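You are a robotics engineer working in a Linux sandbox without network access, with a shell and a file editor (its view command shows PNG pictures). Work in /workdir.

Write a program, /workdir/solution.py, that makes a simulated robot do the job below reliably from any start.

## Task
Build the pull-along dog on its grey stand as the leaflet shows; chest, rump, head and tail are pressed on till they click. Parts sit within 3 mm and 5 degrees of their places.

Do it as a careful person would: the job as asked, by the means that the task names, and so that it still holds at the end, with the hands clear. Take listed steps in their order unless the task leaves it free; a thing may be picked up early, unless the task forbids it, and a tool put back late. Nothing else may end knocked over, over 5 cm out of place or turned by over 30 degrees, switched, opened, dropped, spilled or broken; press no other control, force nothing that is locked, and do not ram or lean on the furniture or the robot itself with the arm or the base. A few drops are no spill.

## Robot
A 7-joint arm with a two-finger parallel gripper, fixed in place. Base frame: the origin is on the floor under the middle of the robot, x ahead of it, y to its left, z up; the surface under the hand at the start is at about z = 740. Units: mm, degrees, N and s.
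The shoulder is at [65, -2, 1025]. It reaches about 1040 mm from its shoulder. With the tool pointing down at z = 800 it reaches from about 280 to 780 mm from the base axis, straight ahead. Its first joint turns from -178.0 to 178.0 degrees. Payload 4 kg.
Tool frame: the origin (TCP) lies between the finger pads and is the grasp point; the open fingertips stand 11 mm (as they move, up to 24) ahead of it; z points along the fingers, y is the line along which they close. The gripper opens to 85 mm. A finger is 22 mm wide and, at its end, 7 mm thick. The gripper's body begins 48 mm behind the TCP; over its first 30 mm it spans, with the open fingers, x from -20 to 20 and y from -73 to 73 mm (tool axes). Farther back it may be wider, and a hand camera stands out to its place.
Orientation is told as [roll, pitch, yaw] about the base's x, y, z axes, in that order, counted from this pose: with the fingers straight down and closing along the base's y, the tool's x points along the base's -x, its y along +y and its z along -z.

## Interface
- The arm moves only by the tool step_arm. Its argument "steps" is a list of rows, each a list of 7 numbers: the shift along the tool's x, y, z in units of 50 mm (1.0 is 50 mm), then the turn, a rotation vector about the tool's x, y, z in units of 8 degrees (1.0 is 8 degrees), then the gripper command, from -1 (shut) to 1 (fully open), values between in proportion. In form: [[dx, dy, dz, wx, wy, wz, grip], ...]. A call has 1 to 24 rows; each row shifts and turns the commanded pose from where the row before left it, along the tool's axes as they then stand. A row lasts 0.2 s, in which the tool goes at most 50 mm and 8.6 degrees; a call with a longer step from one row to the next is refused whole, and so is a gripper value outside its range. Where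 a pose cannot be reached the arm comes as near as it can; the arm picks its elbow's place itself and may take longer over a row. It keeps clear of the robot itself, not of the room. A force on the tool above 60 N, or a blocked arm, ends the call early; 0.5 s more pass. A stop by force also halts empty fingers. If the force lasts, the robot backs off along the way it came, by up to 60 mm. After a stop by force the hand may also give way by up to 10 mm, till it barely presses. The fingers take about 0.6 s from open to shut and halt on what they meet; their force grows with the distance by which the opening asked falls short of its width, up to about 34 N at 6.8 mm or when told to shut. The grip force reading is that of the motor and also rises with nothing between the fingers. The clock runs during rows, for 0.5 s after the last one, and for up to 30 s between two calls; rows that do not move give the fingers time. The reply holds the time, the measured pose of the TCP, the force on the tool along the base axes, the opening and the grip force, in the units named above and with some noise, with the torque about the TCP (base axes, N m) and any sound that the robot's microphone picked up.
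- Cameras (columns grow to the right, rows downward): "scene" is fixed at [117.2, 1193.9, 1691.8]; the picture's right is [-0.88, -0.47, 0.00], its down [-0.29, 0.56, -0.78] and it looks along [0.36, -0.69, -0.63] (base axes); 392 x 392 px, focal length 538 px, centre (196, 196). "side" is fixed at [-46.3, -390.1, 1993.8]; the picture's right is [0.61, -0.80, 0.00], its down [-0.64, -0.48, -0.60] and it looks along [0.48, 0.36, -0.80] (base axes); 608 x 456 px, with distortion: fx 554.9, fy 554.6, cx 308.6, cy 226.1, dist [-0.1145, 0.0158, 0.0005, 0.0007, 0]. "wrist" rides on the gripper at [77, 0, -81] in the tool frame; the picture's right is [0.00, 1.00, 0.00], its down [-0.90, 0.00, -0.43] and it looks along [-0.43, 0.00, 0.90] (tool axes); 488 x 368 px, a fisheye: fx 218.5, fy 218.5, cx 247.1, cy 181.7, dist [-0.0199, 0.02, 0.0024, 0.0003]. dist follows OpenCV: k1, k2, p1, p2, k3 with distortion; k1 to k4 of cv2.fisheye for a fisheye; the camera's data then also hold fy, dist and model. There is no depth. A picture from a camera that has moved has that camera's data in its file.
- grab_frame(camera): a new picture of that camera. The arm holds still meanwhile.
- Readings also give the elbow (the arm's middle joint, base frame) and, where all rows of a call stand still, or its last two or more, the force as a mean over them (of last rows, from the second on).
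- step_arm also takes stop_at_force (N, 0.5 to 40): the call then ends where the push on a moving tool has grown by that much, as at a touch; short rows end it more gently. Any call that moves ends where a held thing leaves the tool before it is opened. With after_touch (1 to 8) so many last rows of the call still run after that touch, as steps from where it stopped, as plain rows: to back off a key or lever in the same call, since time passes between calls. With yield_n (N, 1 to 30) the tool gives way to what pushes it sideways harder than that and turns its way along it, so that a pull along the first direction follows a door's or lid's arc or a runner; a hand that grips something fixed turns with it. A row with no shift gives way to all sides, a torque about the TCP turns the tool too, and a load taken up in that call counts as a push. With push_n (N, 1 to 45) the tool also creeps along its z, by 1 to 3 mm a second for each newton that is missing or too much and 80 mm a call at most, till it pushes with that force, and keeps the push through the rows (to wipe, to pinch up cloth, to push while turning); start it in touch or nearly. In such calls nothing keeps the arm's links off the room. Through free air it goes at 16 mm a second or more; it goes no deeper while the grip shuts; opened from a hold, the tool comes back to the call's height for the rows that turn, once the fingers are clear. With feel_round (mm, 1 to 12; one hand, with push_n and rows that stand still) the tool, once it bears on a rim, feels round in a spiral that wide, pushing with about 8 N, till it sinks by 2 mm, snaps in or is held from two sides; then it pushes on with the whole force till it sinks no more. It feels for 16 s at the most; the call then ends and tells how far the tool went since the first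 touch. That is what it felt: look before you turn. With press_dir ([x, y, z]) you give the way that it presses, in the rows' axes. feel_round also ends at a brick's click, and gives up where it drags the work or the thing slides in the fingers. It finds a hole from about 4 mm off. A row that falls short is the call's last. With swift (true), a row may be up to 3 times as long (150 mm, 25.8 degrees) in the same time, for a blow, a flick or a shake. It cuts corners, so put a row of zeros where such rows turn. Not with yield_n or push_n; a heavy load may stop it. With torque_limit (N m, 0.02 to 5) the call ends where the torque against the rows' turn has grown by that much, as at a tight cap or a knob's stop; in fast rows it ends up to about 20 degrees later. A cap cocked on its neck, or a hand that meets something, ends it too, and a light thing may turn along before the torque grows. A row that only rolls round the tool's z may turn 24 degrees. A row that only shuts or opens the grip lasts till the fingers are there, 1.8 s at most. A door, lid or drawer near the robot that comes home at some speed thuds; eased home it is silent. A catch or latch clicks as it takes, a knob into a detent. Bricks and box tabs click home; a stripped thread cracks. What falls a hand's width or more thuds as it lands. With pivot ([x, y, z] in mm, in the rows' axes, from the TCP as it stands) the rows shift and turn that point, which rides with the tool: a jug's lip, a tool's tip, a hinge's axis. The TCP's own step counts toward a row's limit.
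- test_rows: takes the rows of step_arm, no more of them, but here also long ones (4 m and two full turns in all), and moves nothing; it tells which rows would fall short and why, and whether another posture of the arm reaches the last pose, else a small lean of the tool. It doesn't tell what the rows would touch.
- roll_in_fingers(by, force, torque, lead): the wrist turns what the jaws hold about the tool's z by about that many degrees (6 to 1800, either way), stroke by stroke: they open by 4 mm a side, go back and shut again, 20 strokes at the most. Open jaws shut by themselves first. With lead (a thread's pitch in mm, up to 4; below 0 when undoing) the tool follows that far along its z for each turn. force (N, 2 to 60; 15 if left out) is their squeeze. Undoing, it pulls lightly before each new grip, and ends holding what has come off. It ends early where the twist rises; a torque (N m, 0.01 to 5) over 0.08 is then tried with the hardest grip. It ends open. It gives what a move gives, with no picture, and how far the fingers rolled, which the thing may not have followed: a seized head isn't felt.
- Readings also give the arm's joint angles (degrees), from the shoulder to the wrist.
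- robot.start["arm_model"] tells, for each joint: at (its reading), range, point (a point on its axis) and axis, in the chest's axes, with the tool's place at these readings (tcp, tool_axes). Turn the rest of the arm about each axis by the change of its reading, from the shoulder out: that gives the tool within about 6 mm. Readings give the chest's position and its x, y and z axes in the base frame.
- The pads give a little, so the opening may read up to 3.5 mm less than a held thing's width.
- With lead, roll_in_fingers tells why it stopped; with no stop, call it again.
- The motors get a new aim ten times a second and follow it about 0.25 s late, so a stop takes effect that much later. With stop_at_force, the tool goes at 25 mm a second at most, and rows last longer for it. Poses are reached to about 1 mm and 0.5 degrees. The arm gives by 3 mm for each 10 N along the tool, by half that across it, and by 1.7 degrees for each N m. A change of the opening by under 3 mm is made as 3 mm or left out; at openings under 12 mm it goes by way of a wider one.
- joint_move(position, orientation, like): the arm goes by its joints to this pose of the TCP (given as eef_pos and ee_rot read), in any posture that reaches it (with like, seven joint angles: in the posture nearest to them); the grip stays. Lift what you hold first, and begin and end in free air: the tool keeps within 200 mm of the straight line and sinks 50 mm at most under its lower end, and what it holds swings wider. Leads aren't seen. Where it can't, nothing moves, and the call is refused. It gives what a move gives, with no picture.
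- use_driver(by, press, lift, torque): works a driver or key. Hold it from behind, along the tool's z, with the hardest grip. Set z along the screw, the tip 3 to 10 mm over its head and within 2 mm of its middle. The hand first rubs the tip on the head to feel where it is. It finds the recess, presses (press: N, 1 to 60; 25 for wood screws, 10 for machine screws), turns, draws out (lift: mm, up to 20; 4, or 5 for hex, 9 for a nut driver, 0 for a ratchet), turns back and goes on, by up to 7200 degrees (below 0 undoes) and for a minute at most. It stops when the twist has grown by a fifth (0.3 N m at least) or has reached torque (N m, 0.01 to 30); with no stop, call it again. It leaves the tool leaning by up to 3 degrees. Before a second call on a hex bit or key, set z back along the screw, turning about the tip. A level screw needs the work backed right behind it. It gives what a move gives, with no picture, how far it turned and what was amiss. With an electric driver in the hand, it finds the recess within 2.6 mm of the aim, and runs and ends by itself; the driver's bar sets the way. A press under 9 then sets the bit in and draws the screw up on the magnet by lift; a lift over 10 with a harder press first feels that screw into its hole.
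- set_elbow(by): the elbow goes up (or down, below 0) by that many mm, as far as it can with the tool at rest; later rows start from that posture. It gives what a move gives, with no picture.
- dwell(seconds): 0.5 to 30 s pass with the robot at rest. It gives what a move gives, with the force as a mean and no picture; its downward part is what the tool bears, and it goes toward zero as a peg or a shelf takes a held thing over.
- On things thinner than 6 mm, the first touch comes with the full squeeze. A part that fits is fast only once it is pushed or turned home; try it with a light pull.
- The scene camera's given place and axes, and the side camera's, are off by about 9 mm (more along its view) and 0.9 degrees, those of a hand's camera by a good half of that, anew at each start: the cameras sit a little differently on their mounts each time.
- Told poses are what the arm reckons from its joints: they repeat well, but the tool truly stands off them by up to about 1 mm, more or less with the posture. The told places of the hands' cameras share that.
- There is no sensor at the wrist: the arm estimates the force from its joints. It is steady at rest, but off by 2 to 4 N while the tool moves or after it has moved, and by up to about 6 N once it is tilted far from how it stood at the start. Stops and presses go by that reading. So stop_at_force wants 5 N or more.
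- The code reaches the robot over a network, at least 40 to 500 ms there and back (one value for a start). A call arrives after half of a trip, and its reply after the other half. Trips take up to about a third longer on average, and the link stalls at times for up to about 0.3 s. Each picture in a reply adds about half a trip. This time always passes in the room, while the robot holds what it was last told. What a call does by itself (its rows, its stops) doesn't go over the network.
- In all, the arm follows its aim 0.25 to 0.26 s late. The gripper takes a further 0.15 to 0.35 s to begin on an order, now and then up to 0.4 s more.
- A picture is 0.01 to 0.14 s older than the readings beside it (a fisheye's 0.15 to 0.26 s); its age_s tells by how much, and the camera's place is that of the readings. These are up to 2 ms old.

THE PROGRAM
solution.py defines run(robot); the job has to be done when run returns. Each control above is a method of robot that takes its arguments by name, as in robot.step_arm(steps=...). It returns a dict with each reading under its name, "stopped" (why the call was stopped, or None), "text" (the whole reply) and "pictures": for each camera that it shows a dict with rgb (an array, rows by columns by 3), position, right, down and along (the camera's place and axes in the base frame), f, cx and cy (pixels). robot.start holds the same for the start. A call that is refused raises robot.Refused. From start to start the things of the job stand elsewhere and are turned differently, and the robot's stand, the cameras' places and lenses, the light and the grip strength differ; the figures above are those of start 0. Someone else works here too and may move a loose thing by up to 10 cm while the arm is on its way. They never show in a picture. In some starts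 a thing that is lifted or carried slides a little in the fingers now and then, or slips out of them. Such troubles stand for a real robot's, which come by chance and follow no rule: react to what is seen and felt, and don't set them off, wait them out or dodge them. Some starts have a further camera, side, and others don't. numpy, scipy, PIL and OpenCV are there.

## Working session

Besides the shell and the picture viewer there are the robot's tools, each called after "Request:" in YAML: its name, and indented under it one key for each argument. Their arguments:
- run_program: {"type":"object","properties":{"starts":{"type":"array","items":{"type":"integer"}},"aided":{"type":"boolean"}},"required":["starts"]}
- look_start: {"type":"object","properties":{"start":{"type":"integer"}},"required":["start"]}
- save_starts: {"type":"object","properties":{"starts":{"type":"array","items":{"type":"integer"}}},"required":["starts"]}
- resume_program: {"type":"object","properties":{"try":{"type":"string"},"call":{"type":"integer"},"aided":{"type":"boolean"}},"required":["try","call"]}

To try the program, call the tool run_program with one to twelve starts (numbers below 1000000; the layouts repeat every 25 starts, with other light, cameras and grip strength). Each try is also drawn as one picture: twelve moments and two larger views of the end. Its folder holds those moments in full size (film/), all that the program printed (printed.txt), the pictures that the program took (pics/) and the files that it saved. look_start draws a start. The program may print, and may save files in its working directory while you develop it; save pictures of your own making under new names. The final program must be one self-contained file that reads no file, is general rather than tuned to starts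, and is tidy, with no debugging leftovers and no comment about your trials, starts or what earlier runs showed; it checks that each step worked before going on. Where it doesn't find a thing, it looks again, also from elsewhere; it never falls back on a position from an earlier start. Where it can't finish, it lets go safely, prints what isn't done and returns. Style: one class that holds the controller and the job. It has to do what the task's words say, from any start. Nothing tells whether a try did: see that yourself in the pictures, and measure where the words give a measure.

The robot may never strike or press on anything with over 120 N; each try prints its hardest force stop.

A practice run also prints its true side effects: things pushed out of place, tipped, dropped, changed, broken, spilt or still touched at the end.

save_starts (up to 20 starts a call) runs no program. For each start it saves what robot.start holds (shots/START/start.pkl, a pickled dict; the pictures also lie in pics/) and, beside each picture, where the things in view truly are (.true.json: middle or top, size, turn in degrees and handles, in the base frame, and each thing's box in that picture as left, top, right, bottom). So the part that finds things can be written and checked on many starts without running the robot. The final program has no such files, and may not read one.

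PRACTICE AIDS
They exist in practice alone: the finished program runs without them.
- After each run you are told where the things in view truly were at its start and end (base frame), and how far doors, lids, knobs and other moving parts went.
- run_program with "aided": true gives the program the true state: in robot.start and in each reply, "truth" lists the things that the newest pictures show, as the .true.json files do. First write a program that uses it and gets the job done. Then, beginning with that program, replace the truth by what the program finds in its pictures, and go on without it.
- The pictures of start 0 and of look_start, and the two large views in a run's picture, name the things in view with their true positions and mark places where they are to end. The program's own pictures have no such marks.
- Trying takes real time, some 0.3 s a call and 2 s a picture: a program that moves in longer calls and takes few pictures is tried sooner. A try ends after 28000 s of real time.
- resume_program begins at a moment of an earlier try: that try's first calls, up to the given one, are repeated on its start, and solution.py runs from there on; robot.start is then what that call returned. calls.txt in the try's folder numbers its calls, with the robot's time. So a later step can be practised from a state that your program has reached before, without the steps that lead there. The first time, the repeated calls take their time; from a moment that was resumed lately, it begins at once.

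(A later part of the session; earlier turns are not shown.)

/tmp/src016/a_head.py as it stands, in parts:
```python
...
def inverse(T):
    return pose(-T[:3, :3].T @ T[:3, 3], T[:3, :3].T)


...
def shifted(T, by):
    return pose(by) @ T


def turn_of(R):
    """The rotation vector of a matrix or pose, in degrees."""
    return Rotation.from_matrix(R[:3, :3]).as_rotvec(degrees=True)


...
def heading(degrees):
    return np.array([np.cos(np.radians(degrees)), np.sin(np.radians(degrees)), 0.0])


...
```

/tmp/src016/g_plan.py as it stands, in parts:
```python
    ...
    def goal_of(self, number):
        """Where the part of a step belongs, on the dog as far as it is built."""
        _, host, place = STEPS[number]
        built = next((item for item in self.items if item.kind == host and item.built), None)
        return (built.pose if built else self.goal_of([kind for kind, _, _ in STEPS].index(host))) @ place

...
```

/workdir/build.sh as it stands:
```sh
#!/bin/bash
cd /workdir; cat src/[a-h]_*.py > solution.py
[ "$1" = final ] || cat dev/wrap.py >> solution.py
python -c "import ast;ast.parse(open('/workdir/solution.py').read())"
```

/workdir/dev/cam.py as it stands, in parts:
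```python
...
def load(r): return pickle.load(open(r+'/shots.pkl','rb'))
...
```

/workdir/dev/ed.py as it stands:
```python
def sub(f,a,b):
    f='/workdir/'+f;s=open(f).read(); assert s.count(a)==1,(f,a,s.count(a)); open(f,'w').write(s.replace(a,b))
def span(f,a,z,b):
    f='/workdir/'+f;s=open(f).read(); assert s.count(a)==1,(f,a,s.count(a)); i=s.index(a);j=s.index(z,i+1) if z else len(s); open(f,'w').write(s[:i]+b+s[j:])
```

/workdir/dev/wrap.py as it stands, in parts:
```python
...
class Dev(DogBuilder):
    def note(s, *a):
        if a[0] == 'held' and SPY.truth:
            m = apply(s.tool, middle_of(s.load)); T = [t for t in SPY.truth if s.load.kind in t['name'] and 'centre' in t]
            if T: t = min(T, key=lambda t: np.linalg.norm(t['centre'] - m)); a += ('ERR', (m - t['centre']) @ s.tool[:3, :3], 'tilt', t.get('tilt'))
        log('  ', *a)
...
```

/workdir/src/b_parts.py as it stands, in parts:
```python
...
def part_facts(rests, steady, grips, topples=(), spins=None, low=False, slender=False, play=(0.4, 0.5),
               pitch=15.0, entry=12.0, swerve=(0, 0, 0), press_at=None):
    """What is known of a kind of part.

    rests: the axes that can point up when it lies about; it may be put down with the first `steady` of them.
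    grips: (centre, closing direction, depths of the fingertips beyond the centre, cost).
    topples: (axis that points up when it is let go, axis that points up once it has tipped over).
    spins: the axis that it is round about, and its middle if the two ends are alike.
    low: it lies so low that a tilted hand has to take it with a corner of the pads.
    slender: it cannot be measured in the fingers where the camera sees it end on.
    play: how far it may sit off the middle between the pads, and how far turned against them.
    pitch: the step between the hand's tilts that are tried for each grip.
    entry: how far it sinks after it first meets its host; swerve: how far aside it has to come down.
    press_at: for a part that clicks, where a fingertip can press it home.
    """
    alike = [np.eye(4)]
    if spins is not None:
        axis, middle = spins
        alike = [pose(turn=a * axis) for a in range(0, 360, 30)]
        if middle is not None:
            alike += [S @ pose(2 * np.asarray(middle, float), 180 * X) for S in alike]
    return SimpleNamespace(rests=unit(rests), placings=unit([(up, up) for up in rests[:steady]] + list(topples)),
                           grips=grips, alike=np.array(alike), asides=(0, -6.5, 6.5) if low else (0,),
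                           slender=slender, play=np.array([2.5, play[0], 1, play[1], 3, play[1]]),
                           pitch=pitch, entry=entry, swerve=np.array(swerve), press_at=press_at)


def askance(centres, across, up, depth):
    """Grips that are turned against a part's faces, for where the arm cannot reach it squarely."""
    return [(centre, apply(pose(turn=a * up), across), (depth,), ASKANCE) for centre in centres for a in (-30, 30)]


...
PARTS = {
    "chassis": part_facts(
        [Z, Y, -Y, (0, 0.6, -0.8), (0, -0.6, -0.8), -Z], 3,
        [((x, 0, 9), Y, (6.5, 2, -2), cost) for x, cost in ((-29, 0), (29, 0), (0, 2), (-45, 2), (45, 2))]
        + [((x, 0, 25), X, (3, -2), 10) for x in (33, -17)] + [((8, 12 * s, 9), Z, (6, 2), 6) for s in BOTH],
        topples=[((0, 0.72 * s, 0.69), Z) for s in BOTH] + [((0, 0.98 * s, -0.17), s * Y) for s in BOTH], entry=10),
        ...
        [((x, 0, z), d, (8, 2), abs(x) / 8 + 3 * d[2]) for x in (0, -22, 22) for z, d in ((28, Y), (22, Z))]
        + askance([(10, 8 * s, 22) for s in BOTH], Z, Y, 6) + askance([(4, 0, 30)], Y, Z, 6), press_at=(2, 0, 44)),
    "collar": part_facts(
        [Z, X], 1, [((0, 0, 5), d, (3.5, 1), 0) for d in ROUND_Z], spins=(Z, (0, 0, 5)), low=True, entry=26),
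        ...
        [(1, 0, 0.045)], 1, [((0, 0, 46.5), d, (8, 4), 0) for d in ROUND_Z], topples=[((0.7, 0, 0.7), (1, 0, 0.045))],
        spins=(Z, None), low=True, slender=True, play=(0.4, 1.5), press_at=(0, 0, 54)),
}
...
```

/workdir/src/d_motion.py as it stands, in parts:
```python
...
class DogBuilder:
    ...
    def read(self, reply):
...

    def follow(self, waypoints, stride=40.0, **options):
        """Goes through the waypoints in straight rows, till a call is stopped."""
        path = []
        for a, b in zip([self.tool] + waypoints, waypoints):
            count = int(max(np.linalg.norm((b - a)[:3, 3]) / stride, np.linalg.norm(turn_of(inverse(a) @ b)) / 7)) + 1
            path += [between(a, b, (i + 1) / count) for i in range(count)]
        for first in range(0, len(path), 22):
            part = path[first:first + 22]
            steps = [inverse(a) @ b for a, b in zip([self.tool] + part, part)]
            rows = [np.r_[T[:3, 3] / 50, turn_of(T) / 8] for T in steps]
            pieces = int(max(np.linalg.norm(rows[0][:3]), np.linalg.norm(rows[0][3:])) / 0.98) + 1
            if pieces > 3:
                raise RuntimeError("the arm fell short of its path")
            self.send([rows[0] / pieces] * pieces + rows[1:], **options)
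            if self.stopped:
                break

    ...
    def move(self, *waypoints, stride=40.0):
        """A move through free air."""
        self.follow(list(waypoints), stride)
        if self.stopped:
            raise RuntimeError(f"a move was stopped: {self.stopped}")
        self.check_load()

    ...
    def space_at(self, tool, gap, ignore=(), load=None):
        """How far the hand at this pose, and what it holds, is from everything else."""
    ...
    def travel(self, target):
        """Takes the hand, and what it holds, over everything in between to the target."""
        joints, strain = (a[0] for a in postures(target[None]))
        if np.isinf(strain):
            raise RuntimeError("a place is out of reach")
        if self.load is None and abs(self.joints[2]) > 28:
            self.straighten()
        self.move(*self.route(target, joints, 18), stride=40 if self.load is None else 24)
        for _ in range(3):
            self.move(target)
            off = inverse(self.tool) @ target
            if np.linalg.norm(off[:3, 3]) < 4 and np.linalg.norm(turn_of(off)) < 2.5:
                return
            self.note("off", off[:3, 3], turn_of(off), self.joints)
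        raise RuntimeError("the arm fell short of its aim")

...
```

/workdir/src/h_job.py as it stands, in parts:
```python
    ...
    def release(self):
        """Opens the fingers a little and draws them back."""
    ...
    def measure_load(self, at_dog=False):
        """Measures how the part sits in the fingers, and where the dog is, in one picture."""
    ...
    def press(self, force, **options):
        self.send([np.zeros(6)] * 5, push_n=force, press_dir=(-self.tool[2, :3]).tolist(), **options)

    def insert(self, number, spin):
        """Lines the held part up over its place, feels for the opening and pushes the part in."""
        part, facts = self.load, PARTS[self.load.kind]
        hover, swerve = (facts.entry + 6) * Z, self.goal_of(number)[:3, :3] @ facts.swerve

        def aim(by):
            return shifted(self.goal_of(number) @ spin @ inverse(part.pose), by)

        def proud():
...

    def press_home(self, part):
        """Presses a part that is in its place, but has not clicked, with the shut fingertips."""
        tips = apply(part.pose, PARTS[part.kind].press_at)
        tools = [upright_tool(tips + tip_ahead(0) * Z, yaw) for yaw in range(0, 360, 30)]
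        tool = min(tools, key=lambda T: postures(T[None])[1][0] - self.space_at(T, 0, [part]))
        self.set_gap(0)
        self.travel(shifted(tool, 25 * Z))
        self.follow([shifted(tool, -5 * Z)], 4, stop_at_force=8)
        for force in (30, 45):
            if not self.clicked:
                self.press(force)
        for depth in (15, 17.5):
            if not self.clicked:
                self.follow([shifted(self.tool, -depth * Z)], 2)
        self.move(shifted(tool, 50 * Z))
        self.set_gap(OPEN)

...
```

```bash
cd /workdir && grep -B44 "shot 66" runs/018_start105/log.txt | grep -E "insert|take|plan|slide|held" | cut -c1-200; python dev/show.py 018_start105 66 67 68 69 70 71
```

```text
[299 578s]   plan ear@[665.5 194.4 745.7] e=0.84 a=0.82 w20 tip[0 1 4] tilt 21>21 final=False 
[305 602s] take ear@[664.7 195.4 745.7] e=0.77 a=0.95 T[ 0 24 10] 20.40
[312 612s]    slide 0.49 0.61 [ 0.1  0.1 -0.2]
[312 612s]    held [ 0.1  0.1 -0.2] [-7.5 -0.7  1. ] 0.61 ERR [ 0.4 -1.8 -0.2] tilt 64
[317 626s]    held [0.5 0.8 0.2] [-0.7  1.   0. ] 0.64 ERR [-0.3 -1.5  0.7] tilt 64
[321 635s]   plan ear@[ 483.3 -205.1  746. ] e=0.64 a=0.95 w19 tip[0 8 2] tilt 57>8 final=True 
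[330 661s] take ear@[ 481.2 -203.6  745.9] e=0.81 a=0.91 T[ 0 11 26] 19.15
[337 672s]    held [-0.1  0.1 -0.1] [-2.  -0.9 -2. ] 0.85 ERR [ 0.4 -0.9  0.5] tilt 64
[337 672s] insert 7 T[0 0 0]
[342 683s]    held [0.3 0.  0.3] [0.1 1.3 0.2] 0.72 ERR [ 0.6 -0.8  1.5] tilt 2
[345 686s]    held [-0.3  0.3 -0.2] [-0.8  0.5 -0.7] 0.74 ERR [ 0.1 -0.2  0.6] tilt 1
[349 708s]    held [ 0.5 -0.4  0.2] [ 2.1 -1.2  2.5] 0.59 ERR [-0.1  0.5  0.5] tilt 2
[354 715s]   plan ear@[605.7  42.3 745.5] e=0.80 a=0.77 w19 tip[0 2 3] tilt 62>0 final=True 
[362 738s] take ear@[606.8  44.1 745.4] e=0.95 a=0.89 T[ 0  2 27] 18.53
[369 749s]    held [-0.4 -0.3 -0.4] [-1.   0.1 -2.2] 0.87 ERR [0.7 0.2 0.6] tilt 62
[369 749s] insert 8 T[0 0 0]
```

View /workdir/dev/m.png

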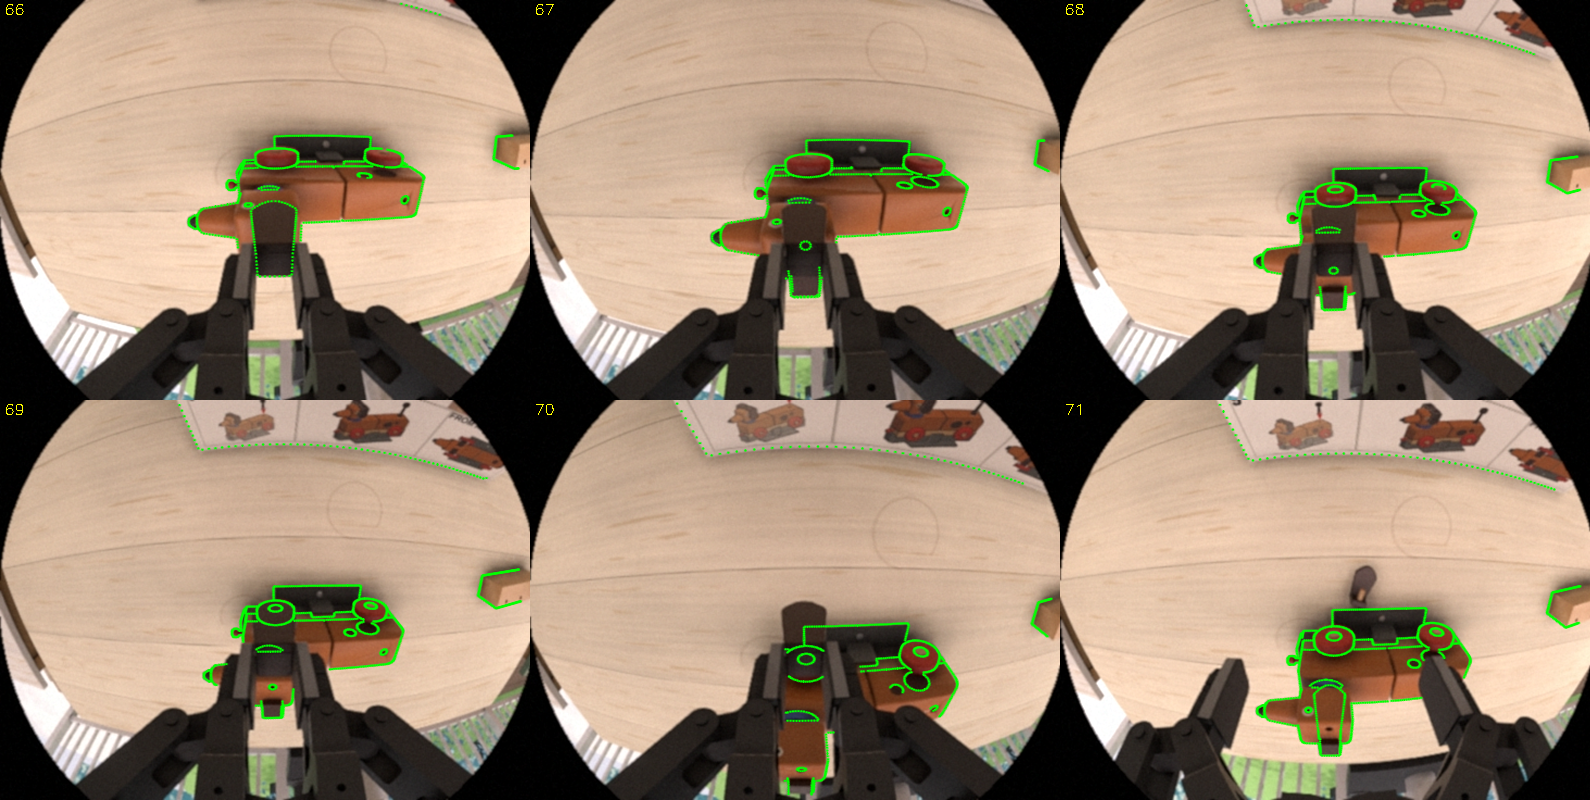

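```bash
cd /workdir && cat dev/t14.py dev/off.py dev/ed.py; grep -h "slide" runs/018*/log.txt | awk '{print $4,$5,$6,$7,$8,$9}' | tr '\n' ';' | cut -c1-3000
```

```text
import os;os.environ['OMP_NUM_THREADS']=os.environ['OPENBLAS_NUM_THREADS']='1'
exec(open('/workdir/dev/show.py').read().split("if __name__")[0])
rng=np.random.default_rng(1)
def trial(a):
    run,k,off=a;c=shots(run)[k];v=state(c,True);p=v.load;true=p.pose.copy();view=mk(v,c);v.look=lambda:view;v.check_load=lambda:0;v.note=lambda *a:0
    p.seat=true;p.edges=0.1;e0=v.measure_load();true=p.pose.copy()
    p.pose=p.seat=shifted(true,-np.array(off));p.edges=max(e0,.65)*.95;t=time.time();e=v.measure_load()
    return f"{run[-3:]} {k} {p.kind} off {off} e0 {e0:.2f} e {e:.2f} err {middle_of(p)-middle_of(thing(p.kind,true))} {np.linalg.norm(turn_of(inverse(true)@p.pose)):.1f} t={time.time()-t:.1f}"
jobs=[('016_start109',52,(0,0,0))]
for run in ('016_start110','016_start113'):
    S=shots(run);seen=Counter()
    for k,c in enumerate(S):
        h=[i[0] for i in c['after'] if i[2]]
        if h and any(i[2] for i in c['items']):
            seen[h[0]]+=1
            if seen[h[0]] in (2,3): jobs.append((run,k,(int(rng.uniform(-4,4)),0,int(rng.uniform(3,16)))))
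import multiprocessing as mp
with mp.Pool(2) as p:
    for o in p.imap(trial,jobs): print(o)
import sys; sys.path.insert(0,'/workdir/dev')
import pickle, time
from cam import load, sheet, view as vview, cal9
import cam as CAM
exec(open('/workdir/src/a_head.py').read()+open('/workdir/src/b_models.py').read()+open('/workdir/src/b_parts.py').read()+open('/workdir/src/c_camera.py').read())
np.set_printoptions(precision=2,suppress=True,linewidth=160)
import os
exec(''.join(open('/workdir/src/'+f).read() for f in sorted(os.listdir('/workdir/src')) if f[0] in 'defgh'))
class V(DogBuilder):
    def __init__(s): s.items=[];s.mount=np.eye(4);s.load=None
    all=property(lambda s:s.items,lambda s,x:setattr(s,'items',x))
    def things(s): return s.items
def mk(v,c): return v.make_view(c,pose(c['tcp'],c['R']),c['gap'])
def overlay(v,view,items,width=None,n=400,res=False):
    c=dict(view.lens);cam=v.camera(view);c['position']=cam[:3,3];c['right'],c['down'],c['along']=cam[:3,:3].T
    L=[v.outline(view,it,[o for o in v.things() if not any(o is i for i in items)]+list(items)+[view.hand]) for it in items]
    px=np.vstack([l.pixels for l in L])
    if not len(px): return np.zeros((n,n,3),np.uint8)
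    m=(px.min(0)+px.max(0))/2;w=width or (px.max(0)-px.min(0)).max()+14;s=n/w
    M=np.array([[s,0,n/2-s*m[0]],[0,s,n/2-s*m[1]]])
    im=cv2.warpAffine((255*np.clip(view.image*0.8,0,1)**0.8).astype(np.uint8),M,(n,n),flags=cv2.INTER_CUBIC)
    for l in L:
        if not len(l.pixels): continue
        o,cl=v.find_edges(view,l,2.)
        for p,oo,k in zip(l.pixels,o,cl):
            q=M@np.r_[p,1];cv2.circle(im,(int(q[0]*16),int(q[1]*16)),18,(0,255,0) if abs(oo)<.5 and k>.3 else (255,0,255) if k<=.3 else (255,255,0) if oo>0 else (0,200,255),-1,cv2.LINE_AA,4)
    return im
def truth_pose(t):
    k={'toy chassis':'chassis','pair of toy wheels':'wheels','toy collar':'collar','toy ear':'ear','toy dog chest':'chest','spotted toy rump':'rump','toy dog head':'head','toy tail':'tail','peg block':'block'}.get(t['name'])
    if k is None: return None
    R=pose(turn=(t['yaw']+(0 if k=='wheels' else 180))*Z)
    if k=='chest': R=R@pose(turn=-90*X)
    if k=='ear': R=R@pose(turn=t['tilt']*X)
    it=thing(k,R); it.pose=shifted(R,np.array(t['centre'])-middle_of(it)); return it


def over(n): return load(f'/workdir/runs/0{10 if n<112 else 11}_start{n}')
def truths(S):
    T={}
    for c in S:
        for t in c['truth']: T[t['name'],tuple(np.round(np.array(t['centre'])/1))]=t
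    out=[]
    for t in T.values():
        if not any(o['name']==t['name'] and np.linalg.norm(np.subtract(o['centre'],t['centre']))<5 for o in out): out.append(t)
    return out
def sub(f,a,b):
    f='/workdir/'+f;s=open(f).read(); assert s.count(a)==1,(f,a,s.count(a)); open(f,'w').write(s.replace(a,b))
def span(f,a,z,b):
    f='/workdir/'+f;s=open(f).read(); assert s.count(a)==1,(f,a,s.count(a)); i=s.index(a);j=s.index(z,i+1) if z else len(s); open(f,'w').write(s[:i]+b+s[j:])
0.62 0.76 [-3.2 0.8 -0.7] ;0.57 0.59 [ 2.4 -1.2 -0.6];0.6 0.87 [-30.6 2.5 5.5] ;0.51 0.51 [ 0. -0.4 -0.7];0.54 0.55 [ 0.5 0.5 -0.4];0.49 0.61 [ 0.1 0.1 -0.2];0.6 0.81 [-36.8 0.9 17.2] ;0.08 0.74 [-33.4 -0.6 14.5] ;0.09 0.85 [-35.6 -0.7 16.9] ;0.0 0.49 [-11.3 -2.8 -79.5] ;0.52 0.62 [-3.4 -0.8 6. ];0.6 0.74 [ 1.1 -0.1 0.1];0.55 0.94 [-6.2 -0.9 17.9] ;0.3 0.58 [-0.2 0.7 5.8] ;0.62 0.71 [-28.1 2.3 19.1] ;0.56 0.66 [ 0.2 -0.7 4.9];0.56 0.58 [-0.3 -0.7 0.6] ;0.58 0.59 [-0.8 0.9 0.9] ;0.23 0.61 [ 5.5 0.7 -2.8];0.24 0.75 [ 6. 0.2 -4.8];0.58 0.64 [-0.3 -0.2 -0.3] ;
```

```bash
cd /workdir && sed -i 's/if not p0: continue/if not p0 or p is None: continue/' dev/t15.py && python dev/t15.py 018; grep -B12 -A12 "shot 52 " runs/016_start109/log.txt | cut -c1-200; python dev/show.py 016_start109 51 52 53
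```

```text
018_start101 92 tail (0.75, 0.76, 1.02, ([-1.76,  0.04, -0.52])) moved 1.8 ERR [ 0.48 -0.52  0.32]
018_start101 111 tail (0.57, 0.59, 1.05, ([ 0.87, -0.19, -0.68])) moved 2.1 ERR [ 0.93 -0.39 -0.04]

018_start105 17 wheels (0.51, 0.51, 1.02, ([ 0.73,  0.24, -0.59])) moved 0.8 ERR [ 0.24 -0.2  -0.26]
018_start105 23 wheels (0.54, 0.56, 1.06, ([ 0.98,  0.17, -0.55])) moved 0.9 ERR [-0.52  0.25  0.01]
018_start105 56 ear (0.49, 0.61, 1.47, ([ 0.06,  0.07, -0.16])) moved 0.2 ERR [ 0.22 -1.62 -0.01]
018_start105 67 ear (0.6, 0.63, 1.12, ([1.55, 0.42, 0.21])) moved 0.5 ERR [-0.9  -0.75  1.51]
018_start105 68 ear (0.08, 0.08, 1.0, ([ 1.19, -0.67,  0.85])) moved 1.6 ERR [-35.17  -0.89  18.57]
018_start105 69 ear (0.09, 0.09, 1.0, ([ 0.53, -0.81,  1.03])) moved 1.4 ERR [ 37.3   -1.02 -16.56]
018_start105 70 ear (0.0, 0.0, 0.0, ([0., 0., 0.])) moved 0.0 ERR [16.43  1.43 72.26]
018_start105 99 tail (0.57, 0.62, 1.22, ([-6.18, -0.49, 11.28])) moved 1.0 ERR [-0.52 -0.6   0.85]
018_start106 74 ear (0.62, 0.74, 1.43, ([ 1.25, -0.5 ,  0.04])) moved 0.3 ERR [-0.16 -1.58  1.54]
018_start107 95 ear (0.62, 0.64, 1.06, ([-0.06, -0.13,  0.15])) moved 0.2 ERR [-0.14  0.44  0.22]
018_start107 102 tail (0.6, 0.6, 1.03, ([ 1.47, -0.1 , -0.78])) moved 1.2 ERR [0.61 0.46 0.57]
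018_start111 22 wheels (0.58, 0.59, 1.0, ([0.49, 0.18, 0.23])) moved 0.5 ERR [ 1.07 -0.31  0.26]
018_start111 28 chest (0.58, 0.59, 1.01, ([-0.62,  0.86,  0.17])) moved 1.1 ERR [-1.19  0.96  0.71]
018_start111 37 rump (0.19, 0.62, 11.96, ([ 6.29,  0.16, -3.  ])) moved 7.0 ERR [-1.89  0.73  1.23]
018_start111 38 rump (0.24, 0.57, 5.89, ([ 4.32,  0.35, -3.69])) moved 5.7 ERR [-1.01  0.63  2.48]
018_start111 39 rump (0.58, 0.6, 1.06, ([-0.76, -0.17, -0.68])) moved 0.4 ERR [-1.62  0.63  1.72]
[268 460s]    shot 47 q [ -3  33   3  66  -1  81 -88]
[272 466s]    shot 48 q [-22  34  11  64  -6  82 -83]
[276 471s]    shot 49 q [-43  36  16  60  -9  84 -80]
[276 471s]   review gone new rump@[ 477.9 -156.   759.5] e=0.60 a=0.76 missing []
[276 471s]   plan rump@[ 477.9 -156.   759.5] e=0.60 a=0.76 w44 tip[-4 -7 22] tilt 30>60 final=False 
[282 485s]    shot 50 q [-75  42 -52 133 -65 -12 -66]
[282 485s]   reidentify [v] rump@[ 481.3 -155.3  758.8] e=0.60 a=0.85 -> rump@[ 481.3 -155.3  758.8] e=0.60 a=0.85 0.5s
[282 485s] take rump@[ 481.3 -155.3  758.8] e=0.60 a=0.85 T[ 7 12 22] 44.00
[289 495s]    shot 51 q [-70  45 -51 130 -66 -14 -68]
[289 495s]    held [-0.2 -0.1 -1.3] [-0.  -0.2 -0.2] 0.57 ERR [-1.9 -1.1  1. ] tilt 90
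[289 495s] put_down T[ 471 -308  787] T[ 471 -308  787]
[291 502s]    off [-10.6   2.    3.6] [-0.5 -1.2 -0.8] [ 30.3  66.1  59.5 136.5 -14.4 -28.1 -63.5]
[294 504s]    shot 52 q [ 30  67  58 136 -15 -28 -64]
[294 504s]    held [-2.7  0.   0.5] [-0.1 -4.8  0.3] 0.11 ERR [37.7 -1.8 -9.3] tilt 91
[295 506s]     step_arm11 {'stop_at_force': 6} p=[448.4, -304.1, 829.4] F=[-0.4, -2.8, -2.4] gap=44.1 gf=32.6 stopped in row 4: TOUCH
[298 510s]   plan rump@[ 450.5 -315.5  787. ] e=0.60 a=0.85 w40 tip[-4  0 21] tilt 60>30 final=True 
[305 526s]    shot 53 q [-81  54  -1 108 -70  64 -20]
[305 526s]   reidentify [v] rump@[ 455.8 -316.3  787.5] e=0.60 a=0.85 -> None 0.6s
[305 526s]   review gone ear@[ 700.7 -179.   745.8] e=0.75 a=0.78 ear@[ 751.8 -185.9  745.4] e=0.70 a=0.78 new rump@[ 477.6 -297.7  762. ] e=0.59 a=0.93 missing ['ear']
[305 526s]   plan rump@[ 477.6 -297.7  762. ] e=0.59 a=0.93 w40 tip[-4  0 35] tilt 30>60 final=False 
[311 540s]    shot 54 q [  -9   64   33   57   -8   86 -130]
[311 540s]   reidentify [v] rump@[ 477.2 -297.1  762. ] e=0.59 a=0.93 -> rump@[ 429.3 -256.1  762. ] e=0.36 a=0.72 0.4s
[311 540s] inspect rump@[ 429.3 -256.1  762. ] e=0.36 a=0.72
[318 552s]    shot 55 q [-47  37  -1 100 -19  48 -61]
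[322 559s]    shot 56 q [-43  46 -15  83  12  68  -6]
```

View /workdir/dev/m.png

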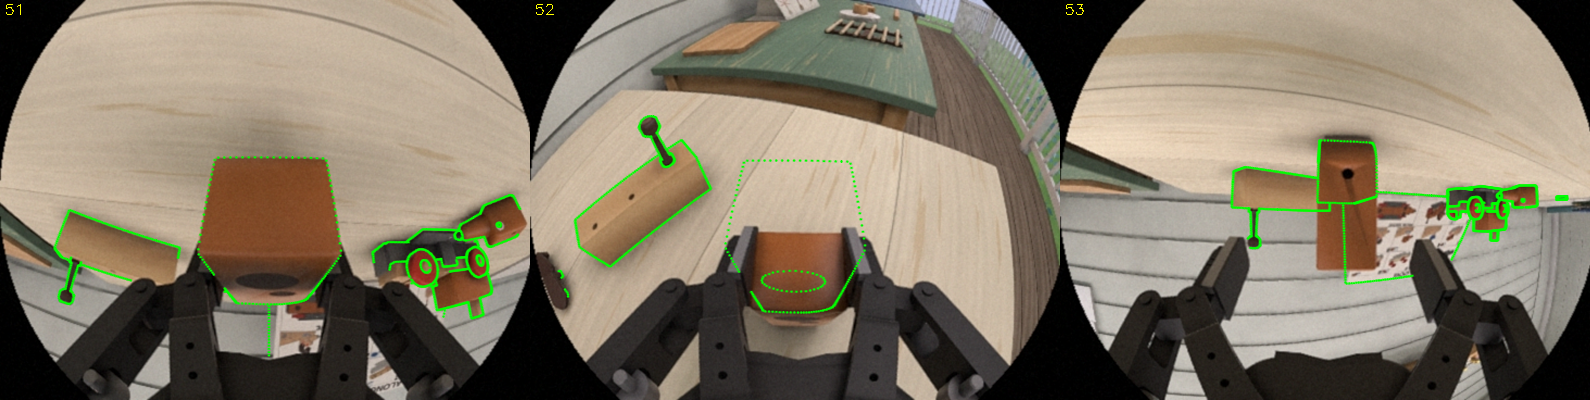

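```bash
cd /workdir && cat > /tmp/e2.py <<'EOF'
exec(open('/workdir/dev/ed.py').read())
span('src/h_job.py','    def insert(','    def press_home(','''    def line_up(self, place, hover):
        """Brings the held part to hover over its place. It and the dog are measured anew after each move."""
        part = self.load
        for _ in range(4):
            if self.measure_load(at_dog=True) < 0.25:
                raise RuntimeError(f"the {part.kind} is not seen well in the fingers")
            seated = place() @ inverse(part.pose)
            target = shifted(seated, hover)
            if self.is_at(target, 1.5, 1.5):
                break
            if not self.is_at(target, 60, 15) or self.space_at(seated, self.gap) < -3:
                raise RuntimeError(f"the {part.kind} has shifted too far in the fingers")
            self.follow([target], 5, stop_at_force=10)
            if self.stopped or not self.is_at(target, 4, 2.5):
                raise RuntimeError(f"the {part.kind} could not be brought over its place")

    def insert(self, number, spin):
        """Lines the held part up over its place, feels for the opening and pushes the part in."""
        part, facts = self.load, PARTS[self.load.kind]
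        hover, swerve = (facts.entry + 6) * Z, self.goal_of(number)[:3, :3] @ facts.swerve

        def place(by=(0, 0, 0)):
            return shifted(self.goal_of(number) @ spin, by)

        def proud():
            self.note("proud", (self.tool @ part.pose - place())[:3, 3])
            return (self.tool @ part.pose - place())[2, 3]

        self.travel(place(hover + swerve + 22 * Z) @ inverse(part.pose))
        self.clicked = False
        for attempt in range(5):
            self.line_up(place, hover + swerve)
            aside = 1.3 * (attempt > 1) * heading(self.chance.uniform(0, 360))
            self.follow([place(aside + by) @ inverse(part.pose) for by in (hover, -1.5 * Z)], 2.5, stop_at_force=7)
            if proud() > facts.entry - 4:
                self.press(10, feel_round=4)
            self.measure_load()
            for force in (18, 30, 45) if facts.press_at else (12,):
                if not self.clicked and (-3 if facts.press_at else 2) < proud() < facts.entry - 3:
                    self.press(force)
            if self.clicked:
                self.press(20)
            if self.clicked or proud() < (facts.entry - 3 if facts.press_at else min(facts.entry - 6, 6)):
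                return self.release()
            self.move(shifted(self.tool, (facts.entry + 8 - proud()) * Z), stride=8)
        raise RuntimeError(f"the {part.kind} did not go in")

''')
sub('src/d_motion.py','''            off = inverse(self.tool) @ target
            if np.linalg.norm(off[:3, 3]) < 4 and np.linalg.norm(turn_of(off)) < 2.5:
                return
            self.note("off", off[:3, 3], turn_of(off), self.joints)
''','''            if self.is_at(target, 4, 2.5):
                return
            self.note("off", (inverse(self.tool) @ target)[:3, 3], self.joints)
''')
sub('src/d_motion.py','''    def follow(self''','''    def is_at(self, target, shift, turn):
        off = inverse(self.tool) @ target
        return np.linalg.norm(off[:3, 3]) < shift and np.linalg.norm(turn_of(off)) < turn

    def follow(self''')
sub('src/b_parts.py','''askance([(4, 0, 30)], Y, Z, 6), press_at=(2, 0, 44)),''','''askance([(4, 0, 30)], Y, Z, 6),
        swerve=(-7, 0, 0), press_at=(2, 0, 44)),''')
sub('src/b_parts.py','''play=(0.4, 1.5), press_at''','''play=(0.4, 1.5), swerve=(0, 0, 14), press_at''')
sub('src/b_parts.py','''swerve: how far aside it has to come down.''','''swerve: where it is lined up, from just over its place.''')
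EOF
python /tmp/e2.py && ./build.sh && grep -n "feel_round" runs/015_start119/log.txt | cut -c1-300 | tail -5; grep -A14 "insert 9" runs/015_start119/log.txt | uniq -f3 | cut -c1-250 | head -30
```

```text
111:[203 386s]     step_arm5 {'push_n': 10, 'press_dir': [0.01, -0.0, 1.0], 'feel_round': 4} p=[600.9, -147.0, 829.7] F=[0.6, 0.4, -0.1] gap=40.0 gf=32.7 the tool went since the first touch: [0.8, -0.3, -0.8] | heard: snap | stopped in row 5: it sank and bears again, or is held from two sides; the c
129:[231 438s]     step_arm5 {'push_n': 10, 'press_dir': [-0.0, 0.01, 1.0], 'feel_round': 4} p=[598.9, -253.6, 829.8] F=[0.4, 0.8, -0.3] gap=40.0 gf=33.0 the tool went since the first touch: [-1.1, 0.3, -11.2] | heard: snap | stopped in row 5: it sank and bears again, or is held from two sides; the 
322:[607 1158s]     step_arm5 {'push_n': 10, 'press_dir': [-0.54, -0.01, 0.84], 'feel_round': 4} p=[605.4, -269.9, 898.9] F=[0.5, 4.1, 6.5] gap=17.7 gf=33.0 the tool went since the first touch: [1.3, -5.2, -4.4]
[597 1123s] insert 9 T[0 0 0]
[602 1134s]    shot 110 q [ 10  64  66  54 -25  85 -84]
[602 1134s]    held [-2.5  0.2 -0.1] [ 0.2 -1.4  0.1] 0.68 ERR [-0.8  0.4  0.5] tilt 1
[605 1138s]    shot 111 q [ 11  65  66  55 -24  84 -85]
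[605 1138s]    held [-0.8 -0.   0.1] [ 0.  -0.5 -0. ] 0.73 ERR [-2.1  0.7  1.3] tilt 2
[606 1140s]     step_arm6 {'stop_at_force': 7} p=[604.1, -264.4, 903.4] F=[0.0, 1.3, 0.3] gap=17.7 gf=33.2 stopped in row 6: TOUCH
[606 1140s]    proud [ 0.5 -0.2 11. ]
[607 1158s]     step_arm5 {'push_n': 10, 'press_dir': [-0.54, -0.01, 0.84], 'feel_round': 4} p=[605.4, -269.9, 898.9] F=[0.5, 4.1, 6.5] gap=17.7 gf=33.0 the tool went since the first touch: [1.3, -5.2, -4.4]
[607 1158s]    proud [ 2.1 -5.8  6.4]
[608 1160s]     step_arm5 {'push_n': 18, 'press_dir': [-0.54, -0.01, 0.84]} p=[605.6, -270.5, 898.6] F=[-0.7, 4.2, 17.4] gap=17.7 gf=32.9 
[608 1160s]    proud [ 2.5 -6.8  6.2]
[609 1162s]     step_arm5 {'push_n': 30, 'press_dir': [-0.54, -0.0, 0.84]} p=[606.3, -271.5, 884.2] F=[0.3, 1.2, 19.9] gap=17.2 gf=32.1 
[609 1162s]    proud [ 3.2 -8.  -8.2]
[610 1164s]     step_arm5 {'push_n': 45, 'press_dir': [-0.55, 0.0, 0.84]} p=[605.8, -267.3, 872.7] F=[-6.2, 10.0, 42.1] gap=8.7 gf=32.7 
[612 1165s]    shot 112 q [ 11  68  64  56 -24  80 -88]
```

```bash
cd /workdir && cat > /tmp/e3.py <<'EOF'
exec(open('/workdir/dev/ed.py').read())
sub('src/h_job.py','''            self.note("proud", (self.tool @ part.pose - place())[:3, 3])
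            return (self.tool @ part.pose - place())[2, 3]
''','''            x, y, z = (self.tool @ part.pose - place())[:3, 3]
            self.note("proud", np.array([x, y, z]))
            return z if np.hypot(x, y) < 4.5 else facts.entry
''')
sub('src/h_job.py','''            self.move(shifted(self.tool, (facts.entry + 8 - proud()) * Z), stride=8)''','''            self.move(shifted(self.tool, (place(hover) - self.tool @ part.pose)[2, 3] * Z), stride=8)''')
EOF
python /tmp/e3.py && ./build.sh; grep -h -A12 "slipped" runs/018_start1{01,02,07,11}/log.txt | grep -E "PRINT|review|plan|reid" | cut -c1-250
```

```text
[163 267s] PRINT Setback: the chest slipped out of the fingers
[290 553s] PRINT Setback: the head slipped out of the fingers
[193 354s] PRINT Setback: the chest slipped out of the fingers
[463 850s] PRINT Setback: the ear slipped out of the fingers
[345 632s] PRINT Setback: the ear slipped out of the fingers
[426 778s] PRINT Setback: the ear slipped out of the fingers
```

Request:
run_program:
  starts: [112,116,117,118,120,121]
  aided: true

```text
start 112: the program ran to its end; ended at 1288 s after 601 calls; force stops 0; side effects: none; picture: runs/019_start112/film.png
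truly, at the start (base frame, mm): toy chassis middle [604.0, 393.0, 755.0], turned -176.0 degrees; pair of toy wheels middle [654.0, 252.0, 762.0], turned -93.0 degrees; pair of toy wheels middle [749.0, 303.0, 762.0], turned -88.0 degrees; toy collar middle [704.0, 472.0, 745.0], turned 21.0 degrees; toy ear middle [643.0, -411.0, 746.0], turned -166.0 degrees; toy ear middle [788.0, -365.0, 746.0], turned -94.0 degrees; toy dog chest middle [467.0, -64.0, 760.0], turned -2.0 degrees; spotted toy rump middle [654.0, -105.0, 762.0], turned 90.0 degrees; toy dog head middle [513.0, 81.0, 761.0], turned -93.0 degrees; toy tail middle [687.0, -292.0, 811.0], turned -103.0 degrees
truly, at the end (base frame, mm): toy chassis middle [650.0, 54.0, 785.0], turned -89.0 degrees; pair of toy wheels middle [649.0, 105.0, 782.0], turned -89.0 degrees; pair of toy wheels middle [652.0, -15.0, 782.0], turned -89.0 degrees; toy collar middle [648.0, 113.0, 837.0], turned 107.0 degrees; toy ear middle [664.0, 110.0, 870.0], turned 94.0 degrees; toy ear middle [634.0, 109.0, 871.0], turned -89.0 degrees; toy dog chest middle [649.0, 93.0, 823.0], turned -89.0 degrees; spotted toy rump middle [651.0, -3.0, 810.0], turned -89.0 degrees; toy dog head middle [648.0, 134.0, 863.0], turned -88.0 degrees; toy tail middle [652.0, -21.0, 853.0], turned 121.0 degrees; peg block middle [697.0, -243.0, 765.0], turned -103.0 degrees; pull-along dog leaflet middle [915.0, -54.0, 873.0], turned -75.0 degrees
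Setback: the chassis slipped out of the fingers
Setback: the wheels has shifted too far in the fingers
Setback: the chest slipped out of the fingers
The dog is built.

start 116: the program ran to its end; ended at 729 s after 427 calls; force stops 0; side effects: none; picture: runs/019_start116/film.png
truly, at the start (base frame, mm): toy chassis middle [403.0, 407.0, 755.0], turned -63.0 degrees; pair of toy wheels middle [607.0, 326.0, 762.0], turned -89.0 degrees; pair of toy wheels middle [664.0, 468.0, 762.0], turned -78.0 degrees; toy collar middle [723.0, 282.0, 745.0], turned 159.0 degrees; toy ear middle [601.0, -196.0, 746.0], turned 139.0 degrees; toy ear middle [540.0, -114.0, 746.0], turned -11.0 degrees; toy dog chest middle [545.0, 32.0, 760.0], turned 147.0 degrees; spotted toy rump middle [511.0, 189.0, 762.0], turned 75.0 degrees; toy dog head middle [743.0, 28.0, 761.0], turned 28.0 degrees; toy tail middle [751.0, -184.0, 811.0], turned -106.0 degrees; peg block middle [764.0, -136.0, 765.0], turned -106.0 degrees
truly, at the end (base frame, mm): toy chassis middle [650.0, 154.0, 785.0], turned -90.0 degrees; pair of toy wheels middle [650.0, 206.0, 782.0], turned -90.0 degrees; pair of toy wheels middle [651.0, 86.0, 782.0], turned -90.0 degrees; toy collar middle [651.0, 213.0, 837.0], turned -37.0 degrees; toy ear middle [666.0, 210.0, 870.0], turned 91.0 degrees; toy ear middle [635.0, 209.0, 870.0], turned -89.0 degrees; toy dog chest middle [650.0, 193.0, 823.0], turned -90.0 degrees; spotted toy rump middle [651.0, 97.0, 810.0], turned -90.0 degrees; toy dog head middle [650.0, 234.0, 863.0], turned -90.0 degrees; toy tail middle [651.0, 79.0, 853.0], turned -30.0 degrees
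Setback: the rump is not rightly between the fingers
The dog is built.

start 117: the program ran to its end; ended at 745 s after 411 calls; force stops 0; side effects: none; picture: runs/019_start117/film.png
truly, at the start (base frame, mm): toy chassis middle [487.0, 219.0, 755.0], turned 173.0 degrees; pair of toy wheels middle [726.0, 137.0, 762.0], turned -77.0 degrees; pair of toy wheels middle [590.0, 363.0, 762.0], turned -97.0 degrees; toy collar middle [563.0, 452.0, 745.0], turned -129.0 degrees; toy ear middle [453.0, -38.0, 746.0], turned -164.0 degrees; toy ear middle [650.0, -173.0, 746.0], turned -105.0 degrees; toy dog chest middle [486.0, -184.0, 760.0], turned 131.0 degrees; spotted toy rump middle [490.0, -313.0, 762.0], turned -28.0 degrees; toy dog head middle [466.0, 85.0, 761.0], turned -2.0 degrees; toy tail middle [693.0, -388.0, 811.0], turned -115.0 degrees
truly, at the end (base frame, mm): toy chassis middle [600.0, 54.0, 785.0], turned -90.0 degrees; pair of toy wheels middle [600.0, 105.0, 782.0], turned -90.0 degrees; pair of toy wheels middle [600.0, -15.0, 782.0], turned -90.0 degrees; toy collar middle [600.0, 113.0, 837.0], turned 137.0 degrees; toy ear middle [586.0, 110.0, 870.0], turned -91.0 degrees; toy ear middle [616.0, 109.0, 870.0], turned 90.0 degrees; toy dog chest middle [601.0, 93.0, 823.0], turned -91.0 degrees; spotted toy rump middle [600.0, -3.0, 810.0], turned -91.0 degrees; toy dog head middle [601.0, 134.0, 863.0], turned -91.0 degrees; toy tail middle [600.0, -21.0, 853.0], turned 96.0 degrees; pull-along dog leaflet middle [901.0, 118.0, 873.0], turned -85.0 degrees
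The dog is built.

start 118: the program ran to its end; ended at 1486 s after 706 calls; force stops 0; side effects: none; picture: runs/019_start118/film.png
truly, at the start (base frame, mm): toy chassis middle [453.0, 376.0, 755.0], turned 50.0 degrees; pair of toy wheels middle [673.0, 251.0, 762.0], turned -97.0 degrees; pair of toy wheels middle [616.0, 330.0, 762.0], turned -76.0 degrees; toy collar middle [755.0, 548.0, 745.0], turned 156.0 degrees; toy ear middle [726.0, -315.0, 746.0], turned 131.0 degrees; toy ear middle [667.0, 26.0, 746.0], turned -82.0 degrees; toy dog chest middle [546.0, 209.0, 760.0], turned 53.0 degrees; spotted toy rump middle [506.0, -106.0, 762.0], turned 169.0 degrees; toy dog head middle [729.0, 14.0, 761.0], turned -82.0 degrees; toy tail middle [559.0, -340.0, 811.0], turned -77.0 degrees; peg block middle [548.0, -291.0, 765.0], turned -77.0 degrees
truly, at the end (base frame, mm): toy chassis middle [600.0, 104.0, 785.0], turned -90.0 degrees; pair of toy wheels middle [601.0, 155.0, 782.0], turned -89.0 degrees; pair of toy wheels middle [601.0, 36.0, 782.0], turned -90.0 degrees; toy collar middle [601.0, 163.0, 837.0], turned 64.0 degrees; toy ear middle [616.0, 159.0, 870.0], turned 89.0 degrees; toy ear middle [585.0, 159.0, 870.0], turned -89.0 degrees; toy dog chest middle [600.0, 143.0, 823.0], turned -90.0 degrees; spotted toy rump middle [600.0, 47.0, 810.0], turned -90.0 degrees; toy dog head middle [600.0, 184.0, 863.0], turned -90.0 degrees; toy tail middle [600.0, 29.0, 853.0], turned -61.0 degrees; pull-along dog leaflet middle [908.0, 128.0, 873.0], turned -88.0 degrees
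Setback: the chest slipped out of the fingers
Setback: the chest slipped out of the fingers
Setback: the ear slipped out of the fingers
The dog is built.

start 120: the program ran to its end; ended at 765 s after 433 calls; force stops 0; side effects: none; picture: runs/019_start120/film.png
truly, at the start (base frame, mm): toy chassis middle [426.0, 272.0, 755.0], turned 133.0 degrees; pair of toy wheels middle [672.0, 195.0, 762.0], turned -104.0 degrees; pair of toy wheels middle [574.0, 364.0, 762.0], turned -57.0 degrees; toy collar middle [735.0, 98.0, 745.0], turned 31.0 degrees; toy ear middle [730.0, -440.0, 746.0], turned -154.0 degrees; toy ear middle [674.0, -60.0, 746.0], turned 162.0 degrees; toy dog chest middle [731.0, -209.0, 760.0], turned -116.0 degrees; spotted toy rump middle [601.0, -132.0, 762.0], turned -6.0 degrees; toy dog head middle [489.0, 24.0, 761.0], turned 17.0 degrees; toy tail middle [569.0, -389.0, 811.0], turned -103.0 degrees; peg block middle [580.0, -340.0, 765.0], turned -103.0 degrees
truly, at the end (base frame, mm): toy chassis middle [600.0, 54.0, 785.0], turned -90.0 degrees; pair of toy wheels middle [601.0, 106.0, 782.0], turned -90.0 degrees; pair of toy wheels middle [601.0, -14.0, 782.0], turned -90.0 degrees; toy collar middle [600.0, 113.0, 837.0], turned 44.0 degrees; toy ear middle [616.0, 110.0, 870.0], turned 90.0 degrees; toy ear middle [585.0, 109.0, 870.0], turned -90.0 degrees; toy dog chest middle [601.0, 93.0, 823.0], turned -90.0 degrees; spotted toy rump middle [600.0, -3.0, 810.0], turned -90.0 degrees; toy dog head middle [601.0, 134.0, 863.0], turned -90.0 degrees; toy tail middle [601.0, -21.0, 853.0], turned 118.0 degrees; peg block middle [580.0, -340.0, 765.0], turned -103.0 degrees; pull-along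 dog leaflet middle [920.0, -17.0, 873.0], turned -91.0 degrees
The dog is built.

start 121: the program ran to its end; ended at 1237 s after 587 calls; force stops 0; side effects: none; picture: runs/019_start121/film.png
truly, at the start (base frame, mm): toy chassis middle [370.0, 311.0, 755.0], turned -110.0 degrees; pair of toy wheels middle [571.0, 389.0, 762.0], turned -53.0 degrees; pair of toy wheels middle [671.0, 405.0, 762.0], turned -69.0 degrees; toy collar middle [799.0, 368.0, 745.0], turned -25.0 degrees; toy ear middle [759.0, -201.0, 746.0], turned 158.0 degrees; toy ear middle [714.0, -105.0, 746.0], turned 94.0 degrees; toy dog chest middle [466.0, -213.0, 760.0], turned -61.0 degrees; spotted toy rump middle [715.0, 30.0, 762.0], turned -43.0 degrees; toy dog head middle [693.0, 200.0, 761.0], turned -57.0 degrees; toy tail middle [648.0, -235.0, 811.0], turned -55.0 degrees
truly, at the end (base frame, mm): toy chassis middle [600.0, 154.0, 785.0], turned -89.0 degrees; pair of toy wheels middle [600.0, 205.0, 782.0], turned -90.0 degrees; pair of toy wheels middle [601.0, 85.0, 782.0], turned -89.0 degrees; toy collar middle [600.0, 213.0, 837.0], turned -136.0 degrees; toy ear middle [615.0, 209.0, 870.0], turned 89.0 degrees; toy ear middle [584.0, 209.0, 870.0], turned -91.0 degrees; toy dog chest middle [600.0, 193.0, 823.0], turned -90.0 degrees; spotted toy rump middle [601.0, 97.0, 810.0], turned -89.0 degrees; toy dog head middle [600.0, 234.0, 863.0], turned -91.0 degrees; toy tail middle [601.0, 79.0, 853.0], turned 119.0 degrees; peg block middle [619.0, -194.0, 765.0], turned -55.0 degrees
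Setback: the ear slipped out of the fingers
Setback: the ear slipped out of the fingers
The dog is built.
```

```bash
cd /workdir; cp -r src /tmp/src019; grep -B14 -A3 "shifted too far" runs/019_start112/log.txt | cut -c1-220; echo; grep -B8 -A14 "not rightly" runs/019_start116/log.txt | cut -c1-220; grep -h " slide " runs/019*/log.txt | cut -c1-100
```

```text
[139 292s]   plan wheels@[747.9 301.5 761.7] e=0.54 a=0.80 w70 tip[  6   0 -10] tilt 30>0 final=True 
[144 302s]    shot 26 q [ 10  71   3  34 -34  74 -89]
[144 302s]   reidentify [v] wheels@[748.3 302.2 761.8] e=0.79 a=0.87 -> wheels@[748.3 302.2 761.8] e=0.79 a=0.87 0.4s
[144 302s] take wheels@[748.3 302.2 761.8] e=0.79 a=0.87 T[-2  0  4] 70.00
[148 311s]     step_arm3 {} p=[748.9, 300.1, 765.8] F=[2.4, -1.5, 2.9] gap=70.1 gf=42.9 
[151 314s]    shot 27 q [ 12  73   3  31 -34  73 -91]
[151 314s]    held [-1.3 -0.5  0.5] [-0.3  0.8  0. ] 0.7 ERR [-0.6 -0.3  0.1] tilt 90
[151 314s] insert 2 T[0 0 0]
[156 325s]    shot 28 q [  6  50  17  73 -16  59 -77]
[156 325s]    slide 0.46 0.58 1.62 [ 1.  -0.2  6.2]
[156 325s]    held [2.3 0.2 4.3] [ 0.6 -1.7  0.1] 0.46 ERR [-0.1  0.2 -1.3] tilt 90
[159 331s]    shot 29 q [  8  52  18  72 -15  58 -79]
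[159 331s]    slide 0.36 0.55 2.27 [ 1.3 -0.3  5.9]
[159 331s]    held [0.3 0.  1. ] [ -1.2 -43.9  -0.8] 0.55 ERR [-0.1  0.3 -0.6] tilt 90
[159 331s] PRINT Setback: the wheels has shifted too far in the fingers
[159 331s] recover
[160 335s]     step_arm3 {} p=[650.0, -13.2, 805.9] F=[1.0, 0.7, 1.0] gap=70.1 gf=42.7 
[161 336s] put_down T[ 517 -252  762] T[ 517 -252  762]

[170 282s]     step_arm5 {'push_n': 18, 'press_dir': [-0.0, -0.0, 1.0]} p=[650.6, 202.6, 829.8] F=[-3.9, 0.2, 16.1] gap=40.0 gf=41.2 heard: snap
[171 284s]     step_arm5 {'push_n': 20, 'press_dir': [-0.0, -0.0, 1.0]} p=[650.9, 202.6, 829.8] F=[-4.9, 0.0, 18.8] gap=40.0 gf=40.9 
[174 288s] mount_part
[174 288s]   plan rump@[511.7 189.4 760.9] e=0.67 a=0.85 w40 tip[ 0  0 20] tilt 0>0 final=True 
[179 296s]    shot 34 q [  31   38   13   95  -11   48 -118]
[179 296s]   reidentify [v] rump@[511.2 190.7 760.2] e=0.79 a=0.95 -> rump@[511.2 190.7 760.2] e=0.79 a=0.95 0.6s
[179 296s] take rump@[511.2 190.7 760.2] e=0.79 a=0.95 T[ 0  0 43] 40.20
[183 304s]     step_arm3 {} p=[510.4, 191.1, 780.3] F=[-0.1, 1.2, 0.4] gap=0.0 gf=32.9 
[183 304s] PRINT Setback: the rump is not rightly between the fingers
[183 304s] recover
[186 309s] mount_part
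[186 309s] check_dog
[191 316s]    shot 35 q [  2  44   2  66 -18  70 -71]
[195 323s]    shot 36 q [  9  45 -11  61   8  71  -6]
[199 330s]    shot 37 q [ 16  47 -24  63  34  76  60]
[199 330s]    seat [1.9 0.9 0.1] [-0.6  0.5 -0.5] 0.66
[199 330s]   plan rump@[511.2 190.7 760.2] e=0.79 a=0.95 w40 tip[ 0  0 20] tilt 0>0 final=True 
[206 348s]    shot 38 q [  33   38   16   95  -13   49 -116]
[206 348s]   reidentify [v] rump@[511.5 181.6 760.2] e=0.79 a=0.95 -> rump@[499.6 132.  761.6] e=0.41 a=0.86 0.6s
[206 348s] inspect rump@[499.6 132.  761.6] e=0.41 a=0.86
[211 355s]    shot 39 q [  4  37  -2 100 -19  47 -66]
[215 362s]    shot 40 q [  7  47 -16  80  11  69 -11]
[219 370s]    shot 41 q [  8  42 -31  98  42  58  44]
[156 325s]    slide 0.46 0.58 1.62 [ 1.  -0.2  6.2]
[159 331s]    slide 0.36 0.55 2.27 [ 1.3 -0.3  5.9]
[539 1152s]    slide 0.53 0.56 1.15 [ 2.8 -0.7  0.5]
[580 1245s]    slide 0.6 0.65 1.16 [-0.8 -1.1  0.5]
[368 641s]    slide 0.62 0.67 1.18 [ 0.2 -0.2  0.1]
[355 649s]    slide 0.6 0.65 1.18 [-1.4  0.9  5.2]
[153 319s]    slide 0.55 0.58 1.09 [ 0.4  0.4 -0.1]
[156 325s]    slide 0.49 0.52 1.15 [0.3 0.6 0.1]
[311 655s]    slide 0.45 0.49 1.2 [ 0.4 -1.9  0.3]
[377 673s]    slide 0.67 0.68 1.03 [ 1.5 -0.2 -0.2]
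[410 727s]    slide 0.57 0.58 1.07 [ 1.  -1.2  0.5]
[238 469s]    slide 0.5 0.5 1.01 [-0.4  1.1  0.2]
[534 1126s]    slide 0.47 0.67 2.36 [ 1.1  0.1 -2. ]
[558 1180s]    slide 0.66 0.68 1.01 [ 1.9 -0.5 -0.2]
[565 1192s]    slide 0.58 0.58 1.06 [ 2.9 -0.7 -0.1]
```

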